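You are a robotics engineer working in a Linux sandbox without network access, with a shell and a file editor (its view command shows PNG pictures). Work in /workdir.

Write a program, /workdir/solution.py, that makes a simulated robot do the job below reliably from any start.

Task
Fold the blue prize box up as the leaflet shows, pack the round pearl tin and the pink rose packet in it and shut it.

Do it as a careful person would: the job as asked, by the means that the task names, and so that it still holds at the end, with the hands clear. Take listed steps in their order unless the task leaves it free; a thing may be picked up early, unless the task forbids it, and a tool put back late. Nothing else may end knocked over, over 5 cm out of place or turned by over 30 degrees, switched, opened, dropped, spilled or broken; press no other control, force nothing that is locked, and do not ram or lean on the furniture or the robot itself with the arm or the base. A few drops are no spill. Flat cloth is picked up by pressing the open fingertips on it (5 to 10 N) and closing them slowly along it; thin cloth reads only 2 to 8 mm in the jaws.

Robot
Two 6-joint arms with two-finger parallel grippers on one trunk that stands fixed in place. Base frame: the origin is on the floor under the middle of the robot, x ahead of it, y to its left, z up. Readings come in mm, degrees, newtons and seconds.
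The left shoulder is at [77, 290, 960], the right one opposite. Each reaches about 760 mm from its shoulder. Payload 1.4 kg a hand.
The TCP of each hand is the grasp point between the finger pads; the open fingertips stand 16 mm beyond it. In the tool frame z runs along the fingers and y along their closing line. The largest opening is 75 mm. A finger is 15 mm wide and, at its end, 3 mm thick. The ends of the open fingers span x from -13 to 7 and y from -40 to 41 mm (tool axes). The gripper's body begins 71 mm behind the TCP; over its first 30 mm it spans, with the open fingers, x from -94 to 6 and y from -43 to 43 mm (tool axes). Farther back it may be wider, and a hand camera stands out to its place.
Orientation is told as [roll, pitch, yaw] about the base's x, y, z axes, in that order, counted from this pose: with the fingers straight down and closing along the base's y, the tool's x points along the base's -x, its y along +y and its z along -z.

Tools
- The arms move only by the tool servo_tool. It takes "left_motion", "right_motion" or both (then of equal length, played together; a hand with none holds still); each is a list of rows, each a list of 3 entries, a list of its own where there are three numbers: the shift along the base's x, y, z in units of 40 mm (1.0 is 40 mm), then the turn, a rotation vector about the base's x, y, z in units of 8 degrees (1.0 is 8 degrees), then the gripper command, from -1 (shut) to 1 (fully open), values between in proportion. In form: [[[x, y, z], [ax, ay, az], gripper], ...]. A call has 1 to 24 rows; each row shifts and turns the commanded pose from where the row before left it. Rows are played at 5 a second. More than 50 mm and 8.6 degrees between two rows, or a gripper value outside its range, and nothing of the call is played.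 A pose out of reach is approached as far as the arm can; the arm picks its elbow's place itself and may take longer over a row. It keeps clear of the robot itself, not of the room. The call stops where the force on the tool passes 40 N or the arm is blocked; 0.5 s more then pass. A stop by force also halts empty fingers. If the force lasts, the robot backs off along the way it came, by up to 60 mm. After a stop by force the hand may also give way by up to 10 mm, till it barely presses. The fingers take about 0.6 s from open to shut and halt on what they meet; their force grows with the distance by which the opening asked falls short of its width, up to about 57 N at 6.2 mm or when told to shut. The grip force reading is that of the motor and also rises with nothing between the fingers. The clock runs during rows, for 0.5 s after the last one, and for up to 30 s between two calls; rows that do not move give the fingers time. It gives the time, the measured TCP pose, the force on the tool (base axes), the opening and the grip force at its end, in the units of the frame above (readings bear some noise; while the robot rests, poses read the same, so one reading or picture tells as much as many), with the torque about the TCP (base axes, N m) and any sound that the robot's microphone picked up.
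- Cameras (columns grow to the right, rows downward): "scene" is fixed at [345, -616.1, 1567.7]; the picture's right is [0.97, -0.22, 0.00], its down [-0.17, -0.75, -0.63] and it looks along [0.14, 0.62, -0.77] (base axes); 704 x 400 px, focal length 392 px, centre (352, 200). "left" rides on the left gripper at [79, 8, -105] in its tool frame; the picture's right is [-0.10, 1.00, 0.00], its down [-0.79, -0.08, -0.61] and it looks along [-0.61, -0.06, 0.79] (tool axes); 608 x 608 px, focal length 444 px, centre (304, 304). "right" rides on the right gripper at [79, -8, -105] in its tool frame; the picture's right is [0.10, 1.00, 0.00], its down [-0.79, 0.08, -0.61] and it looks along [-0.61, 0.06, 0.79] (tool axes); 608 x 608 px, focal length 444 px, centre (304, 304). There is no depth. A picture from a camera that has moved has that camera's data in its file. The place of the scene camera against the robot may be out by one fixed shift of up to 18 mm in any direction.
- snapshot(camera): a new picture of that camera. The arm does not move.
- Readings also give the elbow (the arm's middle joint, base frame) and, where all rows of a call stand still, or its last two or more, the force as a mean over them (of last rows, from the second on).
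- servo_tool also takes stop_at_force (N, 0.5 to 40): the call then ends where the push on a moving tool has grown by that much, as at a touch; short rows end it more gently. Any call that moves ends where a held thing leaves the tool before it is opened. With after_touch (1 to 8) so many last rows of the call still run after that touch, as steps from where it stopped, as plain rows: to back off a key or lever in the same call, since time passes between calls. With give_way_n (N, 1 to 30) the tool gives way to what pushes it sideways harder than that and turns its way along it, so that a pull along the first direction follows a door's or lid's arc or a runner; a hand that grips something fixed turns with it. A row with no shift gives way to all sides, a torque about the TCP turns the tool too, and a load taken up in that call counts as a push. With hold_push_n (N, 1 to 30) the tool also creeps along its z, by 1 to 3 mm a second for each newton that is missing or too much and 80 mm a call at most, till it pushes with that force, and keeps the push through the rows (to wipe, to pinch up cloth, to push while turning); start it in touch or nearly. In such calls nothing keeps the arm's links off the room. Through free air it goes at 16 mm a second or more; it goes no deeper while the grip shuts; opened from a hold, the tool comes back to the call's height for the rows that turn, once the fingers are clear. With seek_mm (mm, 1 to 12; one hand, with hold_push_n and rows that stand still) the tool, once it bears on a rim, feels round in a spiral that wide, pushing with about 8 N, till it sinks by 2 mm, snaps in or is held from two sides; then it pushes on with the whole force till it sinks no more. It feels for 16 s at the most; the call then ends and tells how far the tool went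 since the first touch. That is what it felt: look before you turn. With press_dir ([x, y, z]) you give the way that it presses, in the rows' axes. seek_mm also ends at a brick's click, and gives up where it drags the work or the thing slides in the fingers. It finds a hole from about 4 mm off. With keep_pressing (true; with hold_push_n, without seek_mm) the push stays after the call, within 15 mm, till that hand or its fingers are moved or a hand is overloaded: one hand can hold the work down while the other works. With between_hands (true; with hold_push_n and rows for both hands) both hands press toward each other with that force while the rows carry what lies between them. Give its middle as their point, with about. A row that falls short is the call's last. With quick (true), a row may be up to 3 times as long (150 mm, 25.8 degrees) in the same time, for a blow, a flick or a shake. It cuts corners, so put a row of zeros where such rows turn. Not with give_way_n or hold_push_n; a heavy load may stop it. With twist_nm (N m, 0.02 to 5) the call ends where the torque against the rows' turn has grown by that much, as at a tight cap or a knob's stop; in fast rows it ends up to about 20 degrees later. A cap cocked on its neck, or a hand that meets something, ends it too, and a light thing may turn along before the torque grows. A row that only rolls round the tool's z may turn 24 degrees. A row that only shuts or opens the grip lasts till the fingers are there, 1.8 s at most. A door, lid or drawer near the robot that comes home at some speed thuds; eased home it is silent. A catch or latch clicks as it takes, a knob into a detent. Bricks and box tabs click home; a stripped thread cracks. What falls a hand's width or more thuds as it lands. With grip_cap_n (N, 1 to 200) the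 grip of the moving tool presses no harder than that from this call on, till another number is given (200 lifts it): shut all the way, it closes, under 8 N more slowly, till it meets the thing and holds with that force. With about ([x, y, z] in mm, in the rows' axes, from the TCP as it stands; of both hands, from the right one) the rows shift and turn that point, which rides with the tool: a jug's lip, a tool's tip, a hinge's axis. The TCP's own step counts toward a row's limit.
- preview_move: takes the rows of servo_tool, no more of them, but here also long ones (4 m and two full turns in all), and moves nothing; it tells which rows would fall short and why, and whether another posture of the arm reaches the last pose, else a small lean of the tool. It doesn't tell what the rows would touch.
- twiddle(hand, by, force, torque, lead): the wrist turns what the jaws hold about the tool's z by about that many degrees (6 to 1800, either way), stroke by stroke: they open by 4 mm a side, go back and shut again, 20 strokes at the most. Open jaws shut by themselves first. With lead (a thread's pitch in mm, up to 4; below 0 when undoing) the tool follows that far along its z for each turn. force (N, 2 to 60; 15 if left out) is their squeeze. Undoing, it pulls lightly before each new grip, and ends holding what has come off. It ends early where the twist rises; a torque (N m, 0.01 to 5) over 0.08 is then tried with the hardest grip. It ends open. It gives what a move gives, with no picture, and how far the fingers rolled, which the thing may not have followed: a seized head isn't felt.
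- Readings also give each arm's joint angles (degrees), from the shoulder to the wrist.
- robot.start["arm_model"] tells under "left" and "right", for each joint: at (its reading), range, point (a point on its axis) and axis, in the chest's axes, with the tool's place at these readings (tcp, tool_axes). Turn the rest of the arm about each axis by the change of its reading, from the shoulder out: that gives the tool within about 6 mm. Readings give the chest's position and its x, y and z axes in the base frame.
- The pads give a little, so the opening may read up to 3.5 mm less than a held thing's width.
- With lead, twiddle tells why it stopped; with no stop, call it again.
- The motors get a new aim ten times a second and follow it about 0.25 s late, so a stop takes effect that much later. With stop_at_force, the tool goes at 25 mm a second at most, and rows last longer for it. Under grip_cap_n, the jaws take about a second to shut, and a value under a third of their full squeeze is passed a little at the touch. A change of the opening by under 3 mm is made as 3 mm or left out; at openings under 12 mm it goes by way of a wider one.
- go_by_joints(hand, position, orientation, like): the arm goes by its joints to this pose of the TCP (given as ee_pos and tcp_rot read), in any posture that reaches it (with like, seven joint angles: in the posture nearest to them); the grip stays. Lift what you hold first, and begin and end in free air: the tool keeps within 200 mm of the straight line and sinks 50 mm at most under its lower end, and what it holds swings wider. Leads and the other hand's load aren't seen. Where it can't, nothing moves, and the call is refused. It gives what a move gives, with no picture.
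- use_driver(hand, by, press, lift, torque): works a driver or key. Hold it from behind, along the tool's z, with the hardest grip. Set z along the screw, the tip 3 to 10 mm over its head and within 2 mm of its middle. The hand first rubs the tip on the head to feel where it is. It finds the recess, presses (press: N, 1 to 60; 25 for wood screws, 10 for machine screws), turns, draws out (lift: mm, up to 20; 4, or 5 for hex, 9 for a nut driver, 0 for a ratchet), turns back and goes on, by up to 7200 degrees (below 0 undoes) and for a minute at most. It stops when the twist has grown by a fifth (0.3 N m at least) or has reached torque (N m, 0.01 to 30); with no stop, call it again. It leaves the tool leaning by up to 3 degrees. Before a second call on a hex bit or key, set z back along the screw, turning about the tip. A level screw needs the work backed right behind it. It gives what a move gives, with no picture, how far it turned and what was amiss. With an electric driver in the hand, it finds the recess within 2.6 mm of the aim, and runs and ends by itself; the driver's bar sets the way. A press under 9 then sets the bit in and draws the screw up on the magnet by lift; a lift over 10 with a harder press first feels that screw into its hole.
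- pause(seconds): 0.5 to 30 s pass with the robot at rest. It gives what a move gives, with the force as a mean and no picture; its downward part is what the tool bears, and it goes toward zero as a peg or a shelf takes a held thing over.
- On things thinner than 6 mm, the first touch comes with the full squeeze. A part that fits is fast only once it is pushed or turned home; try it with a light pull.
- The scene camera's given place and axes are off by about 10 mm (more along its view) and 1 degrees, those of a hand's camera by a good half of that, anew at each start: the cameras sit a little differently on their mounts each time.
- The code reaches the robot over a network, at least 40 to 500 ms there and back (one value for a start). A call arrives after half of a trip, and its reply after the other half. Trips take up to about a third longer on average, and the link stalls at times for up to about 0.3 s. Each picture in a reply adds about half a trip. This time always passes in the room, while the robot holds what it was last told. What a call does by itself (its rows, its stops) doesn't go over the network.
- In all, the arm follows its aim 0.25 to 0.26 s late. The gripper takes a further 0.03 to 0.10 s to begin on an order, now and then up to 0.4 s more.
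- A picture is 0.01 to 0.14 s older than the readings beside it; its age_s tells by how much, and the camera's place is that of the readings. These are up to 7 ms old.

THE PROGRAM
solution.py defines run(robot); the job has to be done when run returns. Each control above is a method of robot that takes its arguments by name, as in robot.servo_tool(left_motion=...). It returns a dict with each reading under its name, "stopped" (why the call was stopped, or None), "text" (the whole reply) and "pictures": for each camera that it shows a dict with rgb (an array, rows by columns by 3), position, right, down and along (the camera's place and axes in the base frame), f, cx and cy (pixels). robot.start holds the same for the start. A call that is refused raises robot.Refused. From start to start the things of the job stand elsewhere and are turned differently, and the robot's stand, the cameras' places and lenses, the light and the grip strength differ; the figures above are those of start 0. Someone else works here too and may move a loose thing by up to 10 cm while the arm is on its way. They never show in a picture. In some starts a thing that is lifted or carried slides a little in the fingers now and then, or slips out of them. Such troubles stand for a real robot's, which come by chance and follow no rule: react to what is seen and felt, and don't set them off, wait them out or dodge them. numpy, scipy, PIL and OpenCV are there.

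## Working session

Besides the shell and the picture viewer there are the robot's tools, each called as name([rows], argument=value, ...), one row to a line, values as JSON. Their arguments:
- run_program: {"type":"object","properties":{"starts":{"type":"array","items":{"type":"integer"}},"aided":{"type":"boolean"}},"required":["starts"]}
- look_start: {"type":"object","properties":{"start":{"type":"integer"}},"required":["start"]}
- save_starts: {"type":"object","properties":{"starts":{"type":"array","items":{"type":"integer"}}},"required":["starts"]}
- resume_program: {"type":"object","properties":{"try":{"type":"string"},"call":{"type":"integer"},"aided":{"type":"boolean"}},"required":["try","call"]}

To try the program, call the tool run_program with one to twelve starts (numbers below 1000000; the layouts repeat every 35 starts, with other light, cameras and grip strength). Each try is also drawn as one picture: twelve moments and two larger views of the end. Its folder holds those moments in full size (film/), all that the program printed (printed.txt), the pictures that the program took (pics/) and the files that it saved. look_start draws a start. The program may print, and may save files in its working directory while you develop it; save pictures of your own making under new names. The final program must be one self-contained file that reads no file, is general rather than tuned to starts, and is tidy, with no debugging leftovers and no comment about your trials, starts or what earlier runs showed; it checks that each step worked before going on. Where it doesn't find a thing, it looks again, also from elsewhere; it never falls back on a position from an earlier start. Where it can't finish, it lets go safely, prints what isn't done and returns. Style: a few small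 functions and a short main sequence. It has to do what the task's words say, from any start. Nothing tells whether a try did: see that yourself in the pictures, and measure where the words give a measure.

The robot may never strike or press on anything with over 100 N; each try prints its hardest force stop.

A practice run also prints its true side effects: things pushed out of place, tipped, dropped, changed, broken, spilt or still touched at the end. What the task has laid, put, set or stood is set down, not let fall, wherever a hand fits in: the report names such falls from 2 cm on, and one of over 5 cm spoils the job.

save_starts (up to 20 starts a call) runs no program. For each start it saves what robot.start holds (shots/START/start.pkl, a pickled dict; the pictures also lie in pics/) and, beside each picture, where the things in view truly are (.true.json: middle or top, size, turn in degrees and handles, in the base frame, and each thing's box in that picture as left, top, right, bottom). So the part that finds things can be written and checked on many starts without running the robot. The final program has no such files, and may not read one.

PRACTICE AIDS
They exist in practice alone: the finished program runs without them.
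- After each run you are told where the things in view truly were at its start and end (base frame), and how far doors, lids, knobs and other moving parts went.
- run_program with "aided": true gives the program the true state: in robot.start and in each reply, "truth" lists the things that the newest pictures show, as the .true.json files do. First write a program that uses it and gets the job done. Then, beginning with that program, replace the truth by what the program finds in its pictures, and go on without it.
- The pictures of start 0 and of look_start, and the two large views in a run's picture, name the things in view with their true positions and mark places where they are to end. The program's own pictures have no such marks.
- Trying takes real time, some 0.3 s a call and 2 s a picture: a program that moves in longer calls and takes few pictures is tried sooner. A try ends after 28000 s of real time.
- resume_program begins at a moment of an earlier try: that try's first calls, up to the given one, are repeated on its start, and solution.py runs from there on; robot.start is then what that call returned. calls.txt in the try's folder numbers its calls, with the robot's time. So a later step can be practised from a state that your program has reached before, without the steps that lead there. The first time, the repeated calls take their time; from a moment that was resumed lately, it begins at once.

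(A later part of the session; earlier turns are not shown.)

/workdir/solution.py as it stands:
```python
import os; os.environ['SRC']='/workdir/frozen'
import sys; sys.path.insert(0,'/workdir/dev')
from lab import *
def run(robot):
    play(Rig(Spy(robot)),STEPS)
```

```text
truly, at the start (base frame, mm): blue prize box middle [426.0, 100.0, 751.0], turned 173.0 degrees; round pearl tin middle [486.0, 336.0, 760.0], turned 73.0 degrees; blue prize box inside top [426.0, 98.0, 753.0], turned 173.0 degrees; pink rose packet middle [449.0, -298.0, 760.0], turned 44.0 degrees; blue prize box right lid wing middle [295.0, -94.0, 751.0], turned to 0.0 degrees (shut 90.0, open 0.0); blue prize box lid middle [400.0, -104.0, 751.0], turned to 0.0 degrees (shut 90.0, open 0.0); blue prize box lid flap middle [388.0, -200.0, 751.0], turned to 0.0 degrees (shut 90.0, open 0.0); blue prize box right back ear middle [298.0, 10.0, 751.0], turned to 0.0 degrees (shut 90.0, open 0.0); blue prize box back wall middle [413.0, -5.0, 751.0], turned to -0.0 degrees (shut 90.0, open 0.0); blue prize box left lid wing middle [504.0, -121.0, 751.0], turned to 0.0 degrees (shut 90.0, open 0.0); blue prize box right side middle [311.0, 115.0, 751.0], turned to 0.0 degrees (shut 90.0, open 0.0); blue prize box left back ear middle [527.0, -19.0, 751.0], turned to 0.0 degrees (shut 90.0, open 0.0); blue prize box right front ear middle [325.0, 221.0, 751.0], turned to -0.0 degrees (shut 90.0, open 0.0); blue prize box left side middle [541.0, 86.0, 751.0], turned to 0.0 degrees (shut 90.0, open 0.0); blue prize box inner wall middle [446.0, 259.0, 751.0], turned to 0.0 degrees (shut 90.0, open 0.0); blue prize box wall top middle [443.0, 232.0, 751.0], turned to -0.0 degrees (shut 90.0, open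 0.0)
truly, at the end (base frame, mm): blue prize box middle [384.0, 91.0, 751.0], turned 180.0 degrees; blue prize box wall top middle [385.0, 169.0, 800.0], turned to 79.7 degrees (shut 90.0, open 0.0); blue prize box front wall middle [385.0, 173.0, 776.0], turned to 89.5 degrees (shut 90.0, open 0.0); blue prize box inner wall middle [385.0, 165.0, 777.0], turned to 99.3 degrees (shut 90.0, open 0.0); blue prize box lid middle [384.0, 84.0, 797.0], turned to 94.3 degrees (shut 90.0, open 0.0); blue prize box right side middle [293.0, 91.0, 776.0], turned to 89.5 degrees (shut 90.0, open 0.0); blue prize box right lid wing middle [299.0, 87.0, 779.0], turned to 94.8 degrees (shut 90.0, open 0.0); blue prize box left lid wing middle [468.0, 86.0, 779.0], turned to 99.9 degrees (shut 90.0, open 0.0); blue prize box left side middle [476.0, 90.0, 776.0], turned to 89.5 degrees (shut 90.0, open 0.0); blue prize box back wall middle [384.0, 8.0, 776.0], turned to 87.5 degrees (shut 90.0, open 0.0)
truly, parts that move: blue prize box right lid wing turns from 90 (shut) to 0 (open) degrees: 0 at the start, -0.1 to 161.1 on the way, 94.8 at the end; blue prize box lid turns from 90 (shut) to 0 (open) degrees: 0 at the start, -0.7 to 94.3 on the way, 94.3 at the end; blue prize box lid flap turns from 90 (shut) to 0 (open) degrees: 0 at the start, 0 to 123 on the way, 85.5 at the end; blue prize box right back ear turns from 90 (shut) to 0 (open) degrees: 0 at the start, -12.4 to 156.9 on the way, 89.5 at the end; blue prize box back wall turns from 90 (shut) to 0 (open) degrees: -0 at the start, -1.2 to 90.6 on the way, 87.5 at the end; blue prize box left lid wing turns from 90 (shut) to 0 (open) degrees: 0 at the start, 0 to 170.3 on the way, 99.9 at the end; blue prize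 box right side turns from 90 (shut) to 0 (open) degrees: 0 at the start, -1.9 to 140.5 on the way, 89.5 at the end; blue prize box left back ear turns from 90 (shut) to 0 (open) degrees: 0 at the start, -10.3 to 152.5 on the way, 89.6 at the end

start 49: the program ran to its end; ended at 844 s after 387 calls; force stops 0; side effects: none; picture: runs/099_start49/film.png
truly, at the start (base frame, mm): blue prize box middle [479.0, 1.0, 751.0], turned -163.0 degrees; round pearl tin middle [628.0, 170.0, 760.0], turned 159.0 degrees; blue prize box inside top [480.0, -1.0, 753.0], turned -163.0 degrees; pink rose packet middle [505.0, -481.0, 760.0], turned -101.0 degrees; blue prize box right back ear middle [399.0, -133.0, 751.0], turned to 0.0 degrees (shut 90.0, open 0.0); blue prize box right lid wing middle [439.0, -230.0, 751.0], turned to 0.0 degrees (shut 90.0, open 0.0); blue prize box right side middle [368.0, -33.0, 751.0], turned to 0.0 degrees (shut 90.0, open 0.0); blue prize box lid middle [539.0, -196.0, 751.0], turned to 0.0 degrees (shut 90.0, open 0.0); blue prize box back wall middle [510.0, -100.0, 751.0], turned to -0.0 degrees (shut 90.0, open 0.0); blue prize box lid flap middle [567.0, -288.0, 751.0], turned to 0.0 degrees (shut 90.0, open 0.0); blue prize box right front ear middle [337.0, 70.0, 751.0], turned to -0.0 degrees (shut 90.0, open 0.0); blue prize box left lid wing middle [641.0, -169.0, 751.0], turned to 0.0 degrees (shut 90.0, open 0.0); blue prize box left back ear middle [620.0, -66.0, 751.0], turned to 0.0 degrees (shut 90.0, open 0.0); blue prize box front wall middle [448.0, 102.0, 751.0], turned to -0.0 degrees (shut 90.0, open 0.0); blue prize box left side middle [590.0, 35.0, 751.0], turned to 0.0 degrees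 (shut 90.0, open 0.0); blue prize box wall top middle [440.0, 128.0, 751.0], turned to -0.0 degrees (shut 90.0, open 0.0)
truly, at the end (base frame, mm): blue prize box middle [387.0, 90.0, 751.0], turned -179.0 degrees; blue prize box inside top [387.0, 89.0, 753.0], turned -179.0 degrees; blue prize box wall top middle [385.0, 169.0, 800.0], turned to 80.4 degrees (shut 90.0, open 0.0); blue prize box front wall middle [385.0, 172.0, 776.0], turned to 89.5 degrees (shut 90.0, open 0.0); blue prize box inner wall middle [386.0, 165.0, 777.0], turned to 98.7 degrees (shut 90.0, open 0.0); blue prize box lid middle [387.0, 83.0, 796.0], turned to 94.9 degrees (shut 90.0, open 0.0); blue prize box right side middle [295.0, 89.0, 776.0], turned to 89.7 degrees (shut 90.0, open 0.0); blue prize box right lid wing middle [301.0, 84.0, 778.0], turned to 92.6 degrees (shut 90.0, open 0.0); blue prize box left side middle [479.0, 92.0, 776.0], turned to 89.7 degrees (shut 90.0, open 0.0); blue prize box back wall middle [389.0, 8.0, 776.0], turned to 87.6 degrees (shut 90.0, open 0.0)
truly, parts that move: blue prize box right back ear turns from 90 (shut) to 0 (open) degrees: 0 at the start, -11 to 155.8 on the way, 89.4 at the end; blue prize box right lid wing turns from 90 (shut) to 0 (open) degrees: 0 at the start, 0 to 157.1 on the way, 92.6 at the end; blue prize box right side turns from 90 (shut) to 0 (open) degrees: 0 at the start, -2.2 to 139.8 on the way, 89.7 at the end; blue prize box lid turns from 90 (shut) to 0 (open) degrees: 0 at the start, -0.6 to 94.9 on the way, 94.9 at the end; blue prize box back wall turns from 90 (shut) to 0 (open) degrees: -0 at the start, -1.3 to 90.5 on the way, 87.6 at the end; blue prize box lid flap turns from 90 (shut) to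 0 (open) degrees: 0 at the start, 0 to 123.9 on the way, 84.9 at the end; blue prize box right front ear turns from 90 (shut) to 0 (open) degrees: -0 at the start, -11.1 to 151.8 on the way, 89.6 at the end; blue prize box left lid wing turns from 90 (shut) to 0 (open) degrees: 0 at the start, 0 to 169.5 on the way, 99.3 at the end

start 53: the program ran to its end; ended at 754 s after 408 calls; force stops 0; side effects: none; picture: runs/099_start53/film.png
truly, at the start (base frame, mm): blue prize box middle [478.0, 3.0, 751.0], turned -174.0 degrees; round pearl tin middle [646.0, 338.0, 760.0], turned 133.0 degrees; blue prize box inside top [478.0, 1.0, 753.0], turned -174.0 degrees; pink rose packet middle [621.0, -415.0, 760.0], turned -64.0 degrees; blue prize box right lid wing middle [394.0, -216.0, 751.0], turned to 0.0 degrees (shut 90.0, open 0.0); blue prize box lid flap middle [509.0, -298.0, 751.0], turned to 0.0 degrees (shut 90.0, open 0.0); blue prize box inner wall middle [462.0, 162.0, 751.0], turned to 0.0 degrees (shut 90.0, open 0.0); blue prize box right front ear middle [352.0, 98.0, 751.0], turned to -0.0 degrees (shut 90.0, open 0.0); blue prize box wall top middle [464.0, 135.0, 751.0], turned to -0.0 degrees (shut 90.0, open 0.0); blue prize box lid middle [499.0, -203.0, 751.0], turned to 0.0 degrees (shut 90.0, open 0.0); blue prize box right back ear middle [374.0, -114.0, 751.0], turned to 0.0 degrees (shut 90.0, open 0.0)
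truly, at the end (base frame, mm): blue prize box middle [437.0, 82.0, 751.0], turned -179.0 degrees; blue prize box wall top middle [435.0, 161.0, 800.0], turned to 81.3 degrees (shut 90.0, open 0.0); blue prize box front wall middle [435.0, 164.0, 776.0], turned to 89.5 degrees (shut 90.0, open 0.0); blue prize box inner wall middle [435.0, 157.0, 777.0], turned to 97.8 degrees (shut 90.0, open 0.0); blue prize box right side middle [345.0, 80.0, 776.0], turned to 90.3 degrees (shut 90.0, open 0.0); blue prize box lid middle [437.0, 75.0, 796.0], turned to 94.9 degrees (shut 90.0, open 0.0); blue prize box right lid wing middle [351.0, 75.0, 778.0], turned to 94.0 degrees (shut 90.0, open 0.0); blue prize box left side middle [528.0, 84.0, 776.0], turned to 89.7 degrees (shut 90.0, open 0.0); blue prize box right back ear middle [374.0, 2.0, 775.0], turned to 89.4 degrees (shut 90.0, open 0.0); blue prize box back wall middle [439.0, -1.0, 776.0], turned to 87.6 degrees (shut 90.0, open 0.0)
truly, parts that move: blue prize box right lid wing turns from 90 (shut) to 0 (open) degrees: 0 at the start, -2.9 to 161.4 on the way, 94 at the end; blue prize box lid flap turns from 90 (shut) to 0 (open) degrees: 0 at the start, 0 to 116.4 on the way, 84.8 at the end; blue prize box inner wall turns from 90 (shut) to 0 (open) degrees: 0 at the start, 0 to 109.5 on the way, 97.8 at the end; blue prize box right front ear turns from 90 (shut) to 0 (open) degrees: -0 at the start, -12.9 to 154.8 on the way, 89.6 at the end; blue prize box wall top turns from 90 (shut) to 0 (open) degrees: -0 at the start, -0 to 98.6 on the way, 81.3 at the end; blue prize box lid turns from 90 (shut) to 0 (open) degrees: 0 at the start, -1 to 94.9 on the way, 94.9 at the end; blue prize box right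 back ear turns from 90 (shut) to 0 (open) degrees: 0 at the start, -12.8 to 156.7 on the way, 89.4 at the end; blue prize box front wall turns from 90 (shut) to 0 (open) degrees: -0 at the start, -0 to 90.7 on the way, 89.5 at the end

start 54: the program ran to its end; ended at 826 s after 420 calls; force stops 0; side effects: none; picture: runs/099_start54/film.png
truly, at the start (base frame, mm): blue prize box middle [514.0, -109.0, 751.0], turned 162.0 degrees; round pearl tin middle [587.0, 134.0, 760.0], turned -159.0 degrees; blue prize box inside top [513.0, -111.0, 753.0], turned 162.0 degrees; pink rose packet middle [547.0, -498.0, 760.0], turned -5.0 degrees; blue prize box lid flap middle [422.0, -397.0, 751.0], turned to 0.0 degrees (shut 90.0, open 0.0); blue prize box right lid wing middle [350.0, -276.0, 751.0], turned to 0.0 degrees (shut 90.0, open 0.0); blue prize box lid middle [451.0, -306.0, 751.0], turned to 0.0 degrees (shut 90.0, open 0.0)
truly, at the end (base frame, mm): blue prize box middle [434.0, 75.0, 751.0], turned 178.0 degrees; blue prize box inside top [434.0, 73.0, 753.0], turned 178.0 degrees; blue prize box wall top middle [438.0, 153.0, 800.0], turned to 81.9 degrees (shut 90.0, open 0.0); blue prize box right front ear middle [375.0, 156.0, 776.0], turned to 89.6 degrees (shut 90.0, open 0.0); blue prize box front wall middle [438.0, 156.0, 776.0], turned to 89.5 degrees (shut 90.0, open 0.0); blue prize box inner wall middle [437.0, 149.0, 777.0], turned to 97.2 degrees (shut 90.0, open 0.0); blue prize box lid flap middle [437.0, 145.0, 776.0], turned to 86.0 degrees (shut 90.0, open 0.0); blue prize box right side middle [343.0, 78.0, 776.0], turned to 89.4 degrees (shut 90.0, open 0.0); blue prize box right lid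 wing middle [348.0, 74.0, 779.0], turned to 92.2 degrees (shut 90.0, open 0.0); blue prize box lid middle [434.0, 68.0, 798.0], turned to 93.8 degrees (shut 90.0, open 0.0); blue prize box left side middle [526.0, 71.0, 776.0], turned to 89.4 degrees (shut 90.0, open 0.0); blue prize box back wall middle [431.0, -8.0, 776.0], turned to 87.5 degrees (shut 90.0, open 0.0)
truly, parts that move: blue prize box lid flap turns from 90 (shut) to 0 (open) degrees: 0 at the start, 0 to 120.1 on the way, 86 at the end; blue prize box right lid wing turns from 90 (shut) to 0 (open) degrees: 0 at the start, -0.4 to 157 on the way, 92.2 at the end; blue prize box lid turns from 90 (shut) to 0 (open) degrees: 0 at the start, -0.8 to 93.8 on the way, 93.8 at the end; blue prize box right back ear turns from 90 (shut) to 0 (open) degrees: 0 at the start, -12.4 to 151.3 on the way, 89.5 at the end; blue prize box back wall turns from 90 (shut) to 0 (open) degrees: -0 at the start, -1.2 to 90.5 on the way, 87.5 at the end; blue prize box left lid wing turns from 90 (shut) to 0 (open) degrees: 0 at the start, 0 to 170.7 on the way, 99.5 at the end; blue prize box right side turns from 90 (shut) to 0 (open) degrees: 0 at the start, -2.4 to 140.4 on the way, 89.4 at the end; blue prize box left back ear turns from 90 (shut) to 0 (open) degrees: 0 at the start, -10.3 to 149 on the way, 89.6 at the end

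start 58: the program ran to its end; ended at 819 s after 425 calls; force stops 0; side effects: none; picture: runs/099_start58/film.png
truly, at the start (base frame, mm): blue prize box middle [359.0, 52.0, 751.0], turned -173.0 degrees; round pearl tin middle [468.0, 332.0, 760.0], turned 55.0 degrees; blue prize box inside top [360.0, 50.0, 753.0], turned -173.0 degrees; pink rose packet middle [343.0, -402.0, 760.0], turned 167.0 degrees; blue prize box lid flap middle [398.0, -248.0, 751.0], turned to 0.0 degrees (shut 90.0, open 0.0); blue prize box right lid wing middle [282.0, -169.0, 751.0], turned to 0.0 degrees (shut 90.0, open 0.0); blue prize box inner wall middle [339.0, 211.0, 751.0], turned to 0.0 degrees (shut 90.0, open 0.0); blue prize box wall top middle [342.0, 184.0, 751.0], turned to -0.0 degrees (shut 90.0, open 0.0); blue prize box lid middle [386.0, -153.0, 751.0], turned to 0.0 degrees (shut 90.0, open 0.0); blue prize box front wall middle [346.0, 157.0, 751.0], turned to -0.0 degrees (shut 90.0, open 0.0); blue prize box right front ear middle [231.0, 144.0, 751.0], turned to -0.0 degrees (shut 90.0, open 0.0); blue prize box left front ear middle [460.0, 173.0, 751.0], turned to -0.0 degrees (shut 90.0, open 0.0); blue prize box left lid wing middle [491.0, -142.0, 751.0], turned to 0.0 degrees (shut 90.0, open 0.0); blue prize box right back ear middle [258.0, -67.0, 751.0], turned to 0.0 degrees (shut 90.0, open 0.0)
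truly, at the end (base frame, mm): blue prize box middle [391.0, 83.0, 751.0], turned -178.0 degrees; blue prize box inside top [391.0, 82.0, 753.0], turned -178.0 degrees; blue prize box wall top middle [388.0, 162.0, 800.0], turned to 79.9 degrees (shut 90.0, open 0.0); blue prize box front wall middle [388.0, 165.0, 776.0], turned to 89.5 degrees (shut 90.0, open 0.0); blue prize box inner wall middle [388.0, 158.0, 777.0], turned to 99.1 degrees (shut 90.0, open 0.0); blue prize box lid flap middle [388.0, 154.0, 780.0], turned to 87.0 degrees (shut 90.0, open 0.0); blue prize box lid middle [391.0, 76.0, 799.0], turned to 92.7 degrees (shut 90.0, open 0.0); blue prize box right lid wing middle [307.0, 76.0, 781.0], turned to 97.4 degrees (shut 90.0, open 0.0); blue prize box right side middle [299.0, 80.0, 776.0], turned to 89.6 degrees (shut 90.0, open 0.0); blue prize box left side middle [483.0, 87.0, 776.0], turned to 89.2 degrees (shut 90.0, open 0.0); blue prize box back wall middle [394.0, 1.0, 776.0], turned to 87.4 degrees (shut 90.0, open 0.0); box leaflet middle [677.0, -13.0, 883.0], turned -93.0 degrees
truly, parts that move: blue prize box lid flap turns from 90 (shut) to 0 (open) degrees: 0 at the start, 0 to 119 on the way, 87 at the end; blue prize box right lid wing turns from 90 (shut) to 0 (open) degrees: 0 at the start, 0 to 166.2 on the way, 97.4 at the end; blue prize box inner wall turns from 90 (shut) to 0 (open) degrees: 0 at the start, 0 to 103.8 on the way, 99.1 at the end; blue prize box wall top turns from 90 (shut) to 0 (open) degrees: -0 at the start, -0 to 97.8 on the way, 79.9 at the end; blue prize box lid turns from 90 (shut) to 0 (open) degrees: 0 at the start, -1.3 to 92.7 on the way, 92.7 at the end; blue prize box front wall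 turns from 90 (shut) to 0 (open) degrees: -0 at the start, -0 to 90.9 on the way, 89.5 at the end; blue prize box right front ear turns from 90 (shut) to 0 (open) degrees: -0 at the start, -13.6 to 155.5 on the way, 89.6 at the end; blue prize box left front ear turns from 90 (shut) to 0 (open) degrees: -0 at the start, -8.4 to 152.7 on the way, 89.6 at the end

start 59: the program ran to its end; ended at 866 s after 433 calls; force stops 0; side effects: none; picture: runs/099_start59/film.png
truly, at the start (base frame, mm): blue prize box middle [355.0, -84.0, 751.0], turned -5.0 degrees; round pearl tin middle [452.0, 384.0, 760.0], turned 136.0 degrees; blue prize box inside top [355.0, -82.0, 753.0], turned -5.0 degrees; pink rose packet middle [451.0, -356.0, 760.0], turned -157.0 degrees; blue prize box front wall middle [346.0, -190.0, 751.0], turned to -0.0 degrees (shut 90.0, open 0.0); blue prize box left front ear middle [231.0, -182.0, 751.0], turned to -0.0 degrees (shut 90.0, open 0.0); blue prize box wall top middle [344.0, -217.0, 751.0], turned to -0.0 degrees (shut 90.0, open 0.0); blue prize box inner wall middle [342.0, -244.0, 751.0], turned to 0.0 degrees (shut 90.0, open 0.0); blue prize box left side middle [240.0, -75.0, 751.0], turned to -0.0 degrees (shut 90.0, open 0.0); blue prize box right front ear middle [461.0, -201.0, 751.0], turned to -0.0 degrees (shut 90.0, open 0.0); blue prize box right side middle [470.0, -93.0, 751.0], turned to 0.0 degrees (shut 90.0, open 0.0); blue prize box back wall middle [364.0, 21.0, 751.0], turned to -0.0 degrees (shut 90.0, open 0.0); blue prize box left back ear middle [248.0, 30.0, 751.0], turned to 0.0 degrees (shut 90.0, open 0.0); blue prize box lid flap middle [379.0, 217.0, 751.0], turned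 to 0.0 degrees (shut 90.0, open 0.0); blue prize box right back ear middle [479.0, 11.0, 751.0], turned to 0.0 degrees (shut 90.0, open 0.0); blue prize box left lid wing middle [267.0, 133.0, 751.0], turned to 0.0 degrees (shut 90.0, open 0.0)
truly, at the end (base frame, mm): blue prize box middle [395.0, -83.0, 751.0], turned 0.0 degrees; blue prize box wall top middle [396.0, -162.0, 800.0], turned to 80.2 degrees (shut 90.0, open 0.0); blue prize box front wall middle [396.0, -165.0, 776.0], turned to 89.5 degrees (shut 90.0, open 0.0); blue prize box inner wall middle [396.0, -158.0, 777.0], turned to 98.9 degrees (shut 90.0, open 0.0); blue prize box lid middle [395.0, -76.0, 796.0], turned to 94.9 degrees (shut 90.0, open 0.0); blue prize box left side middle [304.0, -84.0, 776.0], turned to 89.9 degrees (shut 90.0, open 0.0); blue prize box left lid wing middle [310.0, -79.0, 778.0], turned to 95.2 degrees (shut 90.0, open 0.0); blue prize box right side middle [487.0, -83.0, 776.0], turned to 89.7 degrees (shut 90.0, open 0.0); blue prize box back wall middle [395.0, -1.0, 776.0], turned to 87.6 degrees (shut 90.0, open 0.0); cotton craft rag middle [578.0, -672.0, 951.0], its own corners [[692.0, -562.0, 951.0], [474.0, -556.0, 951.0], [468.0, -776.0, 951.0], [685.0, -782.0, 951.0]], 100% lying open
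truly, parts that move: blue prize box front wall turns from 90 (shut) to 0 (open) degrees: -0 at the start, -0 to 90.8 on the way, 89.5 at the end; blue prize box left front ear turns from 90 (shut) to 0 (open) degrees: -0 at the start, -13.9 to 152.3 on the way, 89.6 at the end; blue prize box wall top turns from 90 (shut) to 0 (open) degrees: -0 at the start, -0 to 98 on the way, 80.2 at the end; blue prize box inner wall turns from 90 (shut) to 0 (open) degrees: 0 at the start, 0 to 109.7 on the way, 98.9 at the end; blue prize box left side turns from 90 (shut) to 0 (open) degrees: -0 at the start, -0 to 141.2 on the way, 89.9 at the end; blue prize box right front ear turns from 90 (shut) to 0 (open) degrees: -0 at the start, -9 to 149.4 on the way, 89.6 at the end; blue prize box right side turns from 90 (shut) to 0 (open) degrees: 0 at the start, 0 to 139 on the way, 89.7 at the end; blue prize box back wall turns from 90 (shut) to 0 (open) degrees: -0 at the start, -1.6 to 90.5 on the way, 87.6 at the end

start 60: the program ran to its end; ended at 718 s after 391 calls; force stops 0; side effects: none; picture: runs/099_start60/film.png
truly, at the start (base frame, mm): blue prize box middle [498.0, 20.0, 751.0], turned 178.0 degrees; round pearl tin middle [503.0, 288.0, 760.0], turned -126.0 degrees; blue prize box inside top [498.0, 18.0, 753.0], turned 178.0 degrees; pink rose packet middle [545.0, -378.0, 760.0], turned 153.0 degrees; blue prize box right back ear middle [379.0, -81.0, 751.0], turned to 0.0 degrees (shut 90.0, open 0.0); blue prize box right lid wing middle [384.0, -185.0, 751.0], turned to 0.0 degrees (shut 90.0, open 0.0); blue prize box right side middle [383.0, 25.0, 751.0], turned to 0.0 degrees (shut 90.0, open 0.0); blue prize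 box lid middle [490.0, -186.0, 751.0], turned to 0.0 degrees (shut 90.0, open 0.0); blue prize box back wall middle [494.0, -86.0, 751.0], turned to -0.0 degrees (shut 90.0, open 0.0); blue prize box lid flap middle [486.0, -282.0, 751.0], turned to 0.0 degrees (shut 90.0, open 0.0); blue prize box right front ear middle [387.0, 132.0, 751.0], turned to -0.0 degrees (shut 90.0, open 0.0); blue prize box left lid wing middle [595.0, -194.0, 751.0], turned to 0.0 degrees (shut 90.0, open 0.0); blue prize box left back ear middle [609.0, -90.0, 751.0], turned to 0.0 degrees (shut 90.0, open 0.0); blue prize box inner wall middle [505.0, 180.0, 751.0], turned to 0.0 degrees (shut 90.0, open 0.0); blue prize box front wall middle [503.0, 126.0, 751.0], turned to -0.0 degrees (shut 90.0, open 0.0); blue prize box left side middle [614.0, 15.0, 751.0], turned to 0.0 degrees (shut 90.0, open 0.0)
truly, at the end (base frame, mm): blue prize box middle [396.0, 85.0, 751.0], turned 177.0 degrees; blue prize box wall top middle [399.0, 164.0, 800.0], turned to 80.5 degrees (shut 90.0, open 0.0); blue prize box front wall middle [399.0, 167.0, 776.0], turned to 89.5 degrees (shut 90.0, open 0.0); blue prize box inner wall middle [399.0, 160.0, 777.0], turned to 98.5 degrees (shut 90.0, open 0.0); blue prize box lid middle [395.0, 78.0, 796.0], turned to 94.8 degrees (shut 90.0, open 0.0); blue prize box right side middle [304.0, 89.0, 776.0], turned to 89.7 degrees (shut 90.0, open 0.0); blue prize box right lid wing middle [309.0, 84.0, 778.0], turned to 92.9 degrees (shut 90.0, open 0.0); blue prize box left side middle [487.0, 81.0, 776.0], turned to 89.6 degrees (shut 90.0, open 0.0); blue prize box right back ear middle [328.0, 10.0, 776.0], turned to 89.4 degrees (shut 90.0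, open 0.0); blue prize box back wall middle [392.0, 3.0, 776.0], turned to 87.6 degrees (shut 90.0, open 0.0)
truly, parts that move: blue prize box right back ear turns from 90 (shut) to 0 (open) degrees: 0 at the start, -16.6 to 151.9 on the way, 89.4 at the end; blue prize box right lid wing turns from 90 (shut) to 0 (open) degrees: 0 at the start, 0 to 158 on the way, 92.9 at the end; blue prize box right side turns from 90 (shut) to 0 (open) degrees: 0 at the start, -0.8 to 142.2 on the way, 89.7 at the end; blue prize box lid turns from 90 (shut) to 0 (open) degrees: 0 at the start, -1 to 94.8 on the way, 94.8 at the end; blue prize box back wall turns from 90 (shut) to 0 (open) degrees: -0 at the start, -1.2 to 90.5 on the way, 87.6 at the end; blue prize box lid flap turns from 90 (shut) to 0 (open) degrees: 0 at the start, 0 to 122.8 on the way, 84.9 at the end; blue prize box right front ear turns from 90 (shut) to 0 (open) degrees: -0 at the start, -16.6 to 153.2 on the way, 89.6 at the end; blue prize box left lid wing turns from 90 (shut) to 0 (open) degrees: 0 at the start, 0 to 172 on the way, 99.8 at the end

start 61: the program ran to its end; ended at 782 s after 378 calls; force stops 0; side effects: none; picture: runs/099_start61/film.png
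truly, at the start (base frame, mm): blue prize box middle [374.0, -16.0, 751.0], turned 169.0 degrees; round pearl tin middle [560.0, 267.0, 760.0], turned 88.0 degrees; blue prize box inside top [374.0, -18.0, 753.0], turned 169.0 degrees; pink rose packet middle [480.0, -440.0, 760.0], turned -77.0 degrees; blue prize box right lid wing middle [231.0, -202.0, 751.0], turned to 0.0 degrees (shut 90.0, open 0.0); blue prize box lid middle [335.0, -219.0, 751.0], turned to -0.0 degrees (shut 90.0, open 0.0); blue prize box right back ear middle [241.0, -98.0, 751.0], turned to 0.0 degrees (shut 90.0, open 0.0); blue prize box back wall middle [354.0, -120.0, 751.0], turned to -0.0 degrees (shut 90.0, open 0.0); blue prize box lid flap middle [317.0, -313.0, 751.0], turned to 0.0 degrees (shut 90.0, open 0.0); blue prize box right side middle [261.0, 6.0, 751.0], turned to -0.0 degrees (shut 90.0, open 0.0); blue prize box left lid wing middle [438.0, -242.0, 751.0], turned to 0.0 degrees (shut 90.0, open 0.0); blue prize box left back ear middle [468.0, -141.0, 751.0], turned to 0.0 degrees (shut 90.0, open 0.0); blue prize box left side middle [488.0, -38.0, 751.0], turned to 0.0 degrees (shut 90.0, open 0.0); blue prize box right front ear middle [281.0, 111.0, 751.0], turned to -0.0 degrees (shut 90.0, open 0.0); blue prize box front wall middle [394.0, 88.0, 751.0], turned to -0.0 degrees (shut 90.0, open 0.0); blue prize box wall top middle [399.0, 115.0, 751.0], turned to -0.0 degrees (shut 90.0, open 0.0)
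truly, at the end (base frame, mm): blue prize box middle [377.0, 78.0, 751.0], turned 176.0 degrees; blue prize box wall top middle [382.0, 156.0, 800.0], turned to 80.9 degrees (shut 90.0, open 0.0); blue prize box front wall middle [382.0, 160.0, 776.0], turned to 89.5 degrees (shut 90.0, open 0.0); blue prize box inner wall middle [382.0, 153.0, 777.0], turned to 98.1 degrees (shut 90.0, open 0.0); blue prize box lid middle [377.0, 71.0, 797.0], turned to 94.0 degrees (shut 90.0, open 0.0); blue prize box right side middle [286.0, 84.0, 776.0], turned to 89.5 degrees (shut 90.0, open 0.0); blue prize box right lid wing middle [292.0, 79.0, 779.0], turned to 96.8 degrees (shut 90.0, open 0.0); blue prize box left side middle [469.0, 72.0, 776.0], turned to 89.5 degrees (shut 90.0, open 0.0); blue prize box back wall middle [372.0, -5.0, 776.0], turned to 87.5 degrees (shut 90.0, open 0.0); box leaflet middle [681.0, -219.0, 883.0], turned -104.0 degrees
truly, parts that move: blue prize box right lid wing turns from 90 (shut) to 0 (open) degrees: 0 at the start, 0 to 164.9 on the way, 96.8 at the end; blue prize box lid turns from 90 (shut) to 0 (open) degrees: -0 at the start, -1 to 94 on the way, 94 at the end; blue prize box right back ear turns from 90 (shut) to 0 (open) degrees: 0 at the start, -4.7 to 148.9 on the way, 89.4 at the end; blue prize box back wall turns from 90 (shut) to 0 (open) degrees: -0 at the start, -1.4 to 90.5 on the way, 87.5 at the end; blue prize box lid flap turns from 90 (shut) to 0 (open) degrees: 0 at the start, 0 to 119.6 on the way, 85.7 at the end; blue prize box right side turns from 90 (shut) to 0 (open) degrees: -0 at the start, -0.4 to 136.8 on the way, 89.5 at the end; blue prize box left lid wing turns from 90 (shut) to 0 (open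) degrees: 0 at the start, 0 to 169.5 on the way, 98.7 at the end; blue prize box left back ear turns from 90 (shut) to 0 (open) degrees: 0 at the start, -9.8 to 150.7 on the way, 89.6 at the end

start 62: the program ran to its end; ended at 868 s after 463 calls; force stops 0; side effects: none; picture: runs/099_start62/film.png
truly, at the start (base frame, mm): blue prize box middle [367.0, 124.0, 751.0], turned -174.0 degrees; round pearl tin middle [520.0, 323.0, 760.0], turned -163.0 degrees; blue prize box inside top [368.0, 122.0, 753.0], turned -174.0 degrees; pink rose packet middle [367.0, -340.0, 760.0], turned 148.0 degrees; cotton craft rag middle [528.0, -622.0, 951.0], its own corners [[642.0, -512.0, 951.0], [424.0, -506.0, 951.0], [418.0, -726.0, 951.0], [636.0, -732.0, 951.0]], 100% lying open; blue prize box lid flap middle [397.0, -177.0, 751.0], turned to 0.0 degrees (shut 90.0, open 0.0); blue prize box inner wall middle [352.0, 283.0, 751.0], turned to 0.0 degrees (shut 90.0, open 0.0); blue prize box wall top middle [354.0, 257.0, 751.0], turned to -0.0 degrees (shut 90.0, open 0.0); blue prize box right front ear middle [242.0, 220.0, 751.0], turned to -0.0 degrees (shut 90.0, open 0.0); blue prize box front wall middle [357.0, 229.0, 751.0], turned to -0.0 degrees (shut 90.0, open 0.0); blue prize box lid middle [388.0, -81.0, 751.0], turned to 0.0 degrees (shut 90.0, open 0.0); blue prize box left front ear middle [472.0, 242.0, 751.0], turned to -0.0 degrees (shut 90.0, open 0.0); blue prize box left lid wing middle [493.0, -74.0, 751.0], turned to 0.0 degrees (shut 90.0, open 0.0)
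truly, at the end (base frame, mm): blue prize box middle [378.0, 96.0, 751.0], turned -179.0 degrees; blue prize box wall top middle [377.0, 175.0, 800.0], turned to 81.3 degrees (shut 90.0, open 0.0); blue prize box front wall middle [377.0, 178.0, 776.0], turned to 89.5 degrees (shut 90.0, open 0.0); blue prize box inner wall middle [377.0, 171.0, 777.0], turned to 97.8 degrees (shut 90.0, open 0.0); blue prize box lid flap middle [377.0, 166.0, 777.0], turned to 86.1 degrees (shut 90.0, open 0.0); blue prize box lid middle [378.0, 89.0, 798.0], turned to 93.6 degrees (shut 90.0, open 0.0); blue prize box right lid wing middle [294.0, 90.0, 780.0], turned to 99.4 degrees (shut 90.0, open 0.0); blue prize box right side middle [287.0, 95.0, 776.0], turned to 89.4 degrees (shut 90.0, open 0.0); blue prize box left side middle [470.0, 98.0, 776.0], turned to 89.4 degrees (shut 90.0, open 0.0); blue prize box back wall middle [380.0, 14.0, 776.0], turned to 87.5 degrees (shut 90.0, open 0.0); cotton craft rag middle [528.0, -622.0, 951.0], its own corners [[642.0, -512.0, 951.0], [424.0, -506.0, 951.0], [418.0, -726.0, 951.0], [636.0, -732.0, 951.0]], 100% lying open; box leaflet middle [644.0, -8.0, 883.0], turned -88.0 degrees
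truly, parts that move: blue prize box lid flap turns from 90 (shut) to 0 (open) degrees: 0 at the start, 0 to 120.9 on the way, 86.1 at the end; blue prize box inner wall turns from 90 (shut) to 0 (open) degrees: 0 at the start, 0 to 108.2 on the way, 97.8 at the end; blue prize box wall top turns from 90 (shut) to 0 (open) degrees: -0 at the start, -0 to 98.2 on the way, 81.3 at the end; blue prize box right front ear turns from 90 (shut) to 0 (open) degrees: -0 at the start, -13.3 to 149.8 on the way, 89.6 at the end; blue prize box front wall turns from 90 (shut) to 0 (open) degrees: -0 at the start, -0 to 90.7 on the way, 89.5 at the end; blue prize box lid turns from 90 (shut) to 0 (open) degrees: 0 at the start, -0.6 to 93.6 on the way, 93.6 at the end; blue prize box left front ear turns from 90 (shut) to 0 (open) degrees: -0 at the start, -11.2 to 149.1 on the way, 89.6 at the end; blue prize box left lid wing turns from 90 (shut) to 0 (open) degrees: 0 at the start, 0 to 171.8 on the way, 100.4 at the end
```

```bash
cd /workdir; cat > dev/BB <<'EOF'
#!/bin/bash
bash /workdir/dev/B $1 | sed 's/ front=90.*real/ real/; s/RESYNC [a-z]* \[[^]]*\],//g; s/blue 0.00 hidden 0.00/ok/g; s/survey 0.9[0-9],//g; s/pack-//g; s/ real.*//; s/FFE,FBE,NFE,NBE/ears/; s/FFE,FBE,mv,NFE,NBE/ears+/; s/back,flap,back/bfb/'
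EOF
bash dev/BB 099; cp -r src old1/src_099; cat dev/build.py
```

```text
## 099_start39: aside-tin,mv,mv,E178,FS,FS,NS,FS,NS,ears+,roll,CLICK,ok,mv,FW,NW,FW,NW,bfb,tin,packet,lid,DONE, 444 
## 099_start43: aside-tin,mv,mv,E334,FS,FS,NS,ears+,roll,CLICK,ok,mv,FW,FW,NW,mv,bfb,tin,packet,lid,lid,DONE, 442 
## 099_start48: aside-packet,mv,mv,E290,FS,FS,NS,ears,NBE,NBE,mv,roll,CLICK,ok,mv,FW,FW,NW,bfb,tin,packet,lid,DONE, 417 
## 099_start49: mv,mv,E286,FS,FS,NS,ears+,roll,ok,press,CLICK,mv,FW,FW,NW,bfb,tin,packet,lid,DONE, 387 
## 099_start53: mv,mv,E326,FS,FS,NS,ears+,roll,ok,press,CLICK,mv,FW,FW,NW,mv,bfb,tin,packet,lid,DONE, 408 
## 099_start54: aside-tin,mv,mv,mv,E338,FS,FS,NS,ears+,roll,CLICK,ok,mv,FW,FW,NW,mv,bfb,tin,packet,packet,lid,DONE, 420 
## 099_start58: mv,E182,FS,FS,NS,FS,NS,ears+,roll,CLICK,ok,mv,FW,NW,FW,NW,NW,bfb,tin,packet,lid,DONE, 425 
## 099_start59: mv,E238,FS,NS,FS,NS,ears+,roll,ok,press,CLICK,mv,FW,NW,FW,NW,bfb,tin,tin,packet,lid,DONE, 433 
## 099_start60: survey 1.00,mv,mv,E282,FS,FS,NS,ears+,mv,roll,CLICK,ok,mv,FW,FW,NW,bfb,tin,packet,lid,DONE, 391 
## 099_start61: mv,E254,FS,FS,NS,ears,roll,ok,press,CLICK,mv,FW,NW,FW,NW,bfb,tin,packet,lid,DONE, 378 
## 099_start62: aside-packet,mv,E174,FS,FS,NS,FS,NS,ears+,roll,CLICK,blue 0.00 hidden 0.15,mv,FW,NW,FW,NW,NW,bfb,tin,packet,lid,DONE, 463 
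## 099_start81: aside-tin,mv,STOP40,mv,mv,E334,FS,FS,NS,ears+,roll,ok,press,CLICK,mv,FW,FW,NW,mv,bfb,tin,packet,lid,DONE, 426 
"""src/*.py -> solution.py without the debug hooks"""
import glob,re
text=''.join(open(f).read() for f in sorted(glob.glob('/workdir/src/[a-y]_*.py')))
text=''.join(l for l in text.splitlines(True) if not l.lstrip().startswith('DEBUG(') and 'self.kinds = kinds' not in l)
open('/workdir/solution.py','w').write(text.rstrip('\n')+'\n'); compile(text,'solution.py','exec'); print(text.count('\n'),'lines')
```

```bash
cd /workdir && bash dev/S 099_start43 'folding the lid' 1; bash dev/S 099_start43 'folding the lid' 2 | tail -12; for k in 1 2 3; do bash dev/S 099_start48 'near back ear' $k; done
```

```text
== 384 folding the lid t=849
 plan 1s r lean(-0,-42) yaw -0 o75 l lean(-0,25) yaw 90 o70
3 m(3,1,0) r(-3,-183,59) l(-2,89,35)
4 m(-1,1,-0) r(1,-153,76) l(-4,88,35) back=59
5 m(-0,-0,-1) r(0,-119,82) l(-4,88,34) back=76 lid=17
6 m(-1,-1,-3) r(1,-87,79) l(-4,88,35) back=90 lid=22 FBE=90 NBE=90 x=443
7 m(-0,4,-2) r(0,-65,63) l(-4,88,35) lid=50
8 m(-0,1,1) r(0,-57,52) l(-4,88,34) lid=65
9 m(-0,1,2) r(0,-56,47) l(-4,88,35) lid=73
10 m(-0,1,1) r(0,-56,48) l(-4,110,40)
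11 m(0,-0,1) r(-0,-54,48) l(-0,108,89)
12 m(1,-2,2) r(-1,-52,47) l(-4,80,81) x=441 y=91
13 m(1,-3,2) r(-1,-51,47) l(-4,74,75) back=86 lid=80 flap=78 y=89
14 m(1,-2,-3) r(-1,-51,48) l(-4,73,75)
15 m(2,-1,-7) r(-2,-52,48) l(-4,73,75) yaw=9
15 m(1,-2,-8) r(-1,-52,48) l(-4,73,75)
15 m(2,-1,-7) r(-2,-52,48) l(-4,73,75)
16 m(1,2,-0) r(-1,-55,40) l(-2,99,70) lid=86 flap=55
17 m(0,1,-2) r(-0,-54,38) l(-2,100,68) back=90 flap=47
18 m(-0,1,-5) r(0,-53,38) l(-2,100,68) flap=45
18 m(1,-1,-5) r(-1,-52,38) l(-2,100,68)
18 m(1,-1,-5) r(-1,-52,38) l(-2,100,68)
19 m(2,-1,-6) r(-2,-52,48) l(-2,100,68) lid=77 flap=57
look 415 0.81 (438,97,7) e(-1,-2,-0.3) back=57 lid=44/51 flap=65/57
9 m(1,-0,1) r(-1,-54,48) l(-6,87,35) back=86 lid=78
10 m(1,-0,1) r(-1,-55,48) l(-1,110,40)
11 m(1,-0,2) r(-1,-54,47) l(1,110,89)
12 m(1,-1,1) r(-1,-54,48) l(-5,81,78)
13 m(1,-2,1) r(-1,-53,48) l(-8,70,71) flap=97 y=101
14 m(1,-1,-1) r(-1,-53,46) l(-8,70,60) lid=80
15 m(0,-1,-3) r(-0,-52,44) l(-8,72,55) lid=84
16 m(-0,-0,-2) r(0,-53,41) l(-7,101,58) lid=85 flap=91
17 m(0,-1,4) r(-0,-52,32) l(-6,101,58) lid=93 flap=86
18 m(-1,1,1) r(1,-53,32) l(-6,101,58) lid=95
19 m(0,1,-2) r(-0,-54,45) l(-6,101,58)
look 442 0.94 (438,99,8) e(-1,-1,-0.0) back=88 lid=90/95 flap=87/85
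== 161 folding the near back ear t=313
 plan 3s r lean(-0,-15) yaw -29 o0 l lean(-7,30) yaw -95 o40
4 m(-6,0,-5) d(-2,4,0.4) r(-87,-107,40) l(-95,46,17) NFE=89 NBE=37 x=377 yaw=2
5 m(3,1,-2) d(-1,5,0.6) r(-75,-92,38) l(-95,47,17) NBE=64
6 m(5,1,-0) d(-2,4,0.5) r(-70,-80,37) l(-96,47,17) NBE=98
7 m(1,-1,-1) d(-2,5,0.5) r(-64,-59,38) l(-96,47,17) NBE=128
8 m(3,1,-0) d(-0,6,0.8) r(-74,-40,36) l(-94,48,17) NBE=156
9 m(1,-1,1) d(-1,5,0.5) r(-74,-39,36) l(-95,47,17)
10 m(-4,0,-1) d(-2,5,0.6) r(-56,-48,64) l(-96,46,17) NBE=95
look 176 0.82 (377,18,2) e(2,-1,-0.3) NFE=89/79 NBE=8/91
== 176 folding the near back ear t=345
 plan 3s r lean(-0,-15) yaw -29 o0 l lean(-7,30) yaw -95 o40
4 m(-16,-3,-3) d(-3,3,0.1) r(-75,-103,39) l(-96,46,18) NFE=79 NBE=91 x=373 y=19
5 m(3,-3,-1) d(-2,4,0.3) r(-75,-88,37) l(-96,46,18)
6 m(8,0,1) d(-1,5,0.5) r(-72,-77,36) l(-95,47,18) NBE=104
7 m(6,-0,-1) d(-1,5,0.5) r(-68,-59,38) l(-95,47,18) NBE=133
8 m(3,0,0) d(-1,5,0.5) r(-75,-40,36) l(-94,47,18) NBE=157
9 m(2,-0,3) d(-1,5,0.5) r(-73,-40,34) l(-94,47,19)
10 m(-5,1,-1) d(-1,4,0.4) r(-54,-49,63) l(-95,46,19) NBE=97
look 191 0.83 (372,20,2) e(2,-0,0.1) NFE=78/75 NBE=7/93
== 191 folding the near back ear t=378
== 191 moving the box t=378
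 plan 7s l lean(-0,20) yaw 58 o0 r lean(-0,-20) yaw -0 o0
lag (3,-5) (-3,5) l(3,110,5) r(-3,-240,3) NS=81 NFE=75 NBE=93 x=392 y=15
lag (3,-3) (-3,3) l(3,108,5) r(-3,-238,3)
lag (3,-3) (-3,3) l(3,108,5) r(-3,-237,3)
look 205 0.97 (395,14,1) e(1,-1,-0.1) NBE=7/93
```

```bash
cd /workdir && for s in 49 53 59 61 81; do bash dev/S 099_start$s rolling 1 | tail -8 | cut -c1-120; done; sed -n 14,19p runs/099_start81/log.txt | cut -c1-200
```

```text
19 m(4,-2,1) d(-1,-19,-2.9) l(-2,47,24) r(-95,-49,19) inner=32 FFE=91 x=382
20 m(3,-0,-1) d(-1,-19,-2.8) l(-1,52,21) r(-95,-49,19) inner=55 y=5
22 m(2,-2,-1) d(-0,-21,-3.1) l(2,59,22) o 10.2 r(-94,-51,18) rim=70 inner=110 FS=88
25 m(-0,-7,8) d(-2,-19,-1.6) l(1,66,6) r(-95,-52,17) rim=79 inner=101 y=8
   ! 200 ['stopped in row 4 (left hand): the held thing left the tool
26 m(-1,-2,8) d(-2,-17,-1.4) l(1,63,7) r(-95,-49,18) inner=100
26 m(-1,-0,3) d(-4,-12,-1.3) l(-1,67,12) r(-97,-45,19) y=11
look 207 0.91 (382,5,1) e(1,-6,-1.5) front=89/90 rim=81/80 inner=98/99 FS=90/89 NS=90/89 NFE=90/90
19 m(10,0,1) d(-2,-7,-2.1) l(-10,54,23) r(-96,-39,22) inner=32 FFE=91
   ! 200 ['stopped in row 4 (left hand): the held thing left the tool
20 m(9,1,-1) d(-3,-8,-2.1) l(-9,59,21) r(-96,-40,22) inner=55 y=1
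20 m(9,3,-0) d(-3,-7,-2.0) l(-9,59,21) r(-96,-39,22)
22 m(7,1,-1) d(-3,-9,-2.2) l(-7,66,22) o 9.8 r(-96,-40,21) rim=71 inner=110 FS=88 NS=88 x=433
25 m(7,-5,5) d(-4,-8,-1.2) l(-10,74,9) r(-97,-41,20) rim=79 inner=101 x=431 y=4 yaw=0
26 m(-7,2,1) d(-4,-4,-0.8) l(4,70,14) r(-97,-38,22) inner=100
look 210 0.96 (421,5,-0) e(-10,1,0.6) front=90/90 rim=81/80 inner=98/100 FS=90 FFE=90/90 NS=90/89 NFE=90/90
16 m(1,-0,3) d(-7,-13,-1.2) l(-7,61,37) r(-99,-49,21) rim=98 inner=18 FS=91 FFE=91 NFE=90
19 m(4,-2,0) d(-6,-15,-2.0) l(-8,51,24) r(-99,-46,22) rim=96 inner=30
20 m(5,-1,-0) d(-5,-16,-2.2) l(-7,56,20) r(-99,-47,22) inner=56 FFE=90 tilt=2
22 m(4,-3,-0) d(-5,-19,-2.8) l(-5,62,21) o 10.5 r(-98,-49,22) rim=68 inner=110 FS=88 y=-3 yaw=-4 tilt=0
25 m(5,-9,7) d(-5,-17,-1.2) l(-8,70,7) r(-98,-50,21) rim=79 inner=102 y=1 yaw=-1
26 m(-7,-1,4) d(-6,-14,-1.4) l(2,66,11) r(-99,-46,22) inner=100 x=398 y=-1
== 228 RESYNC left [-6.2  3.3  1.2] t=430
look 231 0.93 (398,5,-1) e(1,6,0.8) front=89/90 rim=81/80 inner=98/100 FS=90 FFE=90/90 NS=90/89 NFE=90/90
15 m(-4,1,1) d(-7,-9,-1.2) l(-1,63,52) r(-100,-42,20) rim=59 FFE=98 NFE=96
16 m(-4,0,3) d(-7,-9,-1.2) l(-2,63,37) r(-102,-40,21) rim=98 inner=26 FS=90 FFE=91 NFE=90
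19 m(5,2,2) d(-7,-8,-2.8) l(-9,53,23) r(-101,-38,22) rim=96 inner=34 x=344
20 m(5,3,0) d(-7,-8,-2.6) l(-9,59,20) r(-100,-39,22) inner=58
22 m(7,0,1) d(-4,-10,-2.7) l(-7,67,20) o 10.0 r(-97,-40,22) rim=74 inner=106 FS=88
   ! 173 ['stopped in row 8 (right hand): the arm was blocked
25 m(3,0,6) d(-7,-6,-1.4) l(-8,71,9) r(-99,-39,21) rim=80 inner=99 FFE=90 y=6
look 179 0.97 (361,7,-3) e(18,1,0.5) front=89/90 rim=81/80 inner=98/99 FS=90 FFE=90/90 NS=90/89 NFE=90/90
19 m(7,-1,4) d(-6,-17,-3.7) l(-9,47,20) r(-100,-46,22) rim=96 inner=35 x=425 y=-10
   ! 225 ['stopped in row 4 (left hand): the held thing left the tool
20 m(5,-2,0) d(-7,-18,-3.9) l(-8,54,20) r(-101,-47,21) rim=97 inner=54 FFE=90 yaw=-5 tilt=2
20 m(5,0,-0) d(-7,-16,-3.4) l(-8,53,20) r(-101,-46,22)
22 m(6,-2,1) d(-6,-17,-3.1) l(-8,61,20) o 10.1 r(-100,-47,22) rim=69 inner=111 FS=88 tilt=0
25 m(6,-8,4) d(-6,-17,-2.3) l(-8,68,10) r(-99,-48,21) rim=80 inner=101 y=-6 yaw=-2
26 m(-2,-2,3) d(-6,-13,-1.9) l(-2,66,12) r(-100,-45,22) inner=99
look 235 0.97 (425,-0,-2) e(-1,7,1.1) front=90/90 rim=81/80 inner=98/99 FS=90 NS=90/89
== 34 moving the box t=74
 plan 13s l lean(-15,19) yaw 33 o0 r lean(-0,-20) yaw -90 o0
 glance 39 0.99 2116 (0.0,2.9,0.7) (1.6,2.8,-0.8)
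   ! 40 ['stopped in row 13 (right hand): the force on the tool passed its limit at 40 N (the readings are from after the stop); the commanded pose is now the measured one']
42 . lag (-45,48) (-38,47) l(-116,223,5) r(-90,-114,8) x=437 y=-57 yaw=-2
42 . lag (-45,48) (-38,47) l(-116,223,5) r(-90,-114,8)
```

```bash
cd /workdir/dev && cat v8.py; sed -n '/    def fit(/,/^    def search(/p' ../src/d_model.py; grep -n "def " ../src/d_model.py ../src/c_vision.py
```

```text
# v8.py cols scale run/call[:later call for the world]...
from lab import *
from ov import montage
import sys
ims=[];C={}
for a in sys.argv[3:]:
    run,n=a.split('/'); n,_,m=n.partition(':'); R=C.setdefault(run,list(records(run))); r=[r for r in R if r['n']==int(n)][0]
    q=[x for x in R if x['n']>=int(m or n)][0]['rig']; w=q['world']; h=r['cam']; w.__dict__.setdefault('locked',[])
    s=Shot(h,r['pic'],q['wood'][h],gripper_mask(r['pic'],w.tool_view(h,r['pic']),r['reading'][h+'_opening']))
    im=overlay(w,s); cv2.putText(im,f"{a} {h}",(3,22),0,.8,(255,255,0),2); ims.append(im)
montage(ims,int(sys.argv[1]),float(sys.argv[2]))
    def fit(self, shots, scales=(20, 12, 8, 5, 3, 2, 1, 1)):
        """Fits the estimate to the card's edges in one shot from each hand, or from one of them.
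        Gives for each panel the length of edge that is expected and the length that is seen."""
        for shot in shots:
            self.reset(self.part[shot.hand + " play"], 0, PLAY)
        prior = self.state.copy()
        for scale in scales:
            *terms, panels, lengths, seen = map(np.concatenate, zip(*[self.matches(shot, scale) for shot in shots]))
            cover = self.solve(prior, *terms)
        self.cover = cover
        return np.bincount(panels, lengths, len(NAMES)), np.bincount(panels, lengths * seen, len(NAMES))

    def search(self, shots, thing, pose, reach, yaws, step=12, possible=lambda places: True):
../src/d_model.py:10:    def __init__(self):
../src/d_model.py:21:    def __getitem__(self, name):
../src/d_model.py:24:    def reset(self, index, values, spreads):
../src/d_model.py:30:    def loosen(self, shift):
../src/d_model.py:36:    def expect(self, crease, angle, spread):
../src/d_model.py:40:    def lock(self, angles):
../src/d_model.py:45:    def angle(self, crease):
../src/d_model.py:48:    def box(self):
../src/d_model.py:52:    def true_pose(self, hand, position, axes):
../src/d_model.py:56:    def read_pose(self, hand, position, axes):
../src/d_model.py:62:    def camera(self, shot):
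../src/d_model.py:77:    def box_view(self, shot):
../src/d_model.py:81:    def tool_view(self, hand, picture):
../src/d_model.py:85:    def solve(self, prior, misses, slopes, weights):
../src/d_model.py:92:    def see_fingers(self, hand, picture, opening):
../src/d_model.py:111:    def edge_misses(self, shot, index, pixels, normals):
../src/d_model.py:125:    def matches(self, shot, scale):
../src/d_model.py:134:    def fit(self, shots, scales=(20, 12, 8, 5, 3, 2, 1, 1)):
../src/d_model.py:146:    def search(self, shots, thing, pose, reach, yaws, step=12, possible=lambda places: True):
../src/d_model.py:162:    def search_box(self, shots, reach):
../src/d_model.py:169:def pixel_slopes(view, points, normals):
../src/d_model.py:176:def twist_slopes(pulls, levers):
../src/c_vision.py:6:    def __init__(self, picture, position, axes):
../src/c_vision.py:10:    def local(self, points):
../src/c_vision.py:13:    def pixels(self, points):
../src/c_vision.py:17:    def rays(self, pixels):
../src/c_vision.py:21:def given_pose(picture):
../src/c_vision.py:26:def camera_mount(start, hand):
../src/c_vision.py:32:def sample(image, pixels):
../src/c_vision.py:39:def smooth(picture, sigma=0.9):
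../src/c_vision.py:43:def tint_of(rgb):
../src/c_vision.py:49:def wood_tint(picture):
../src/c_vision.py:57:def ridge_points(image, least):
../src/c_vision.py:70:def gripper_mask(picture, view, opening):
../src/c_vision.py:88:    def __init__(self, hand, picture, wood, hidden):
../src/c_vision.py:102:    def kind_at(self, pixels):
../src/c_vision.py:106:    def nearest_edges(self, pixels, normals, lever):
../src/c_vision.py:113:def card_depths(eye, rays, turns, shifts):
../src/c_vision.py:125:def expected_edges(shot, view, angles):
../src/c_vision.py:151:def find_fingertip(picture, view, side, opening, reach=48):
```

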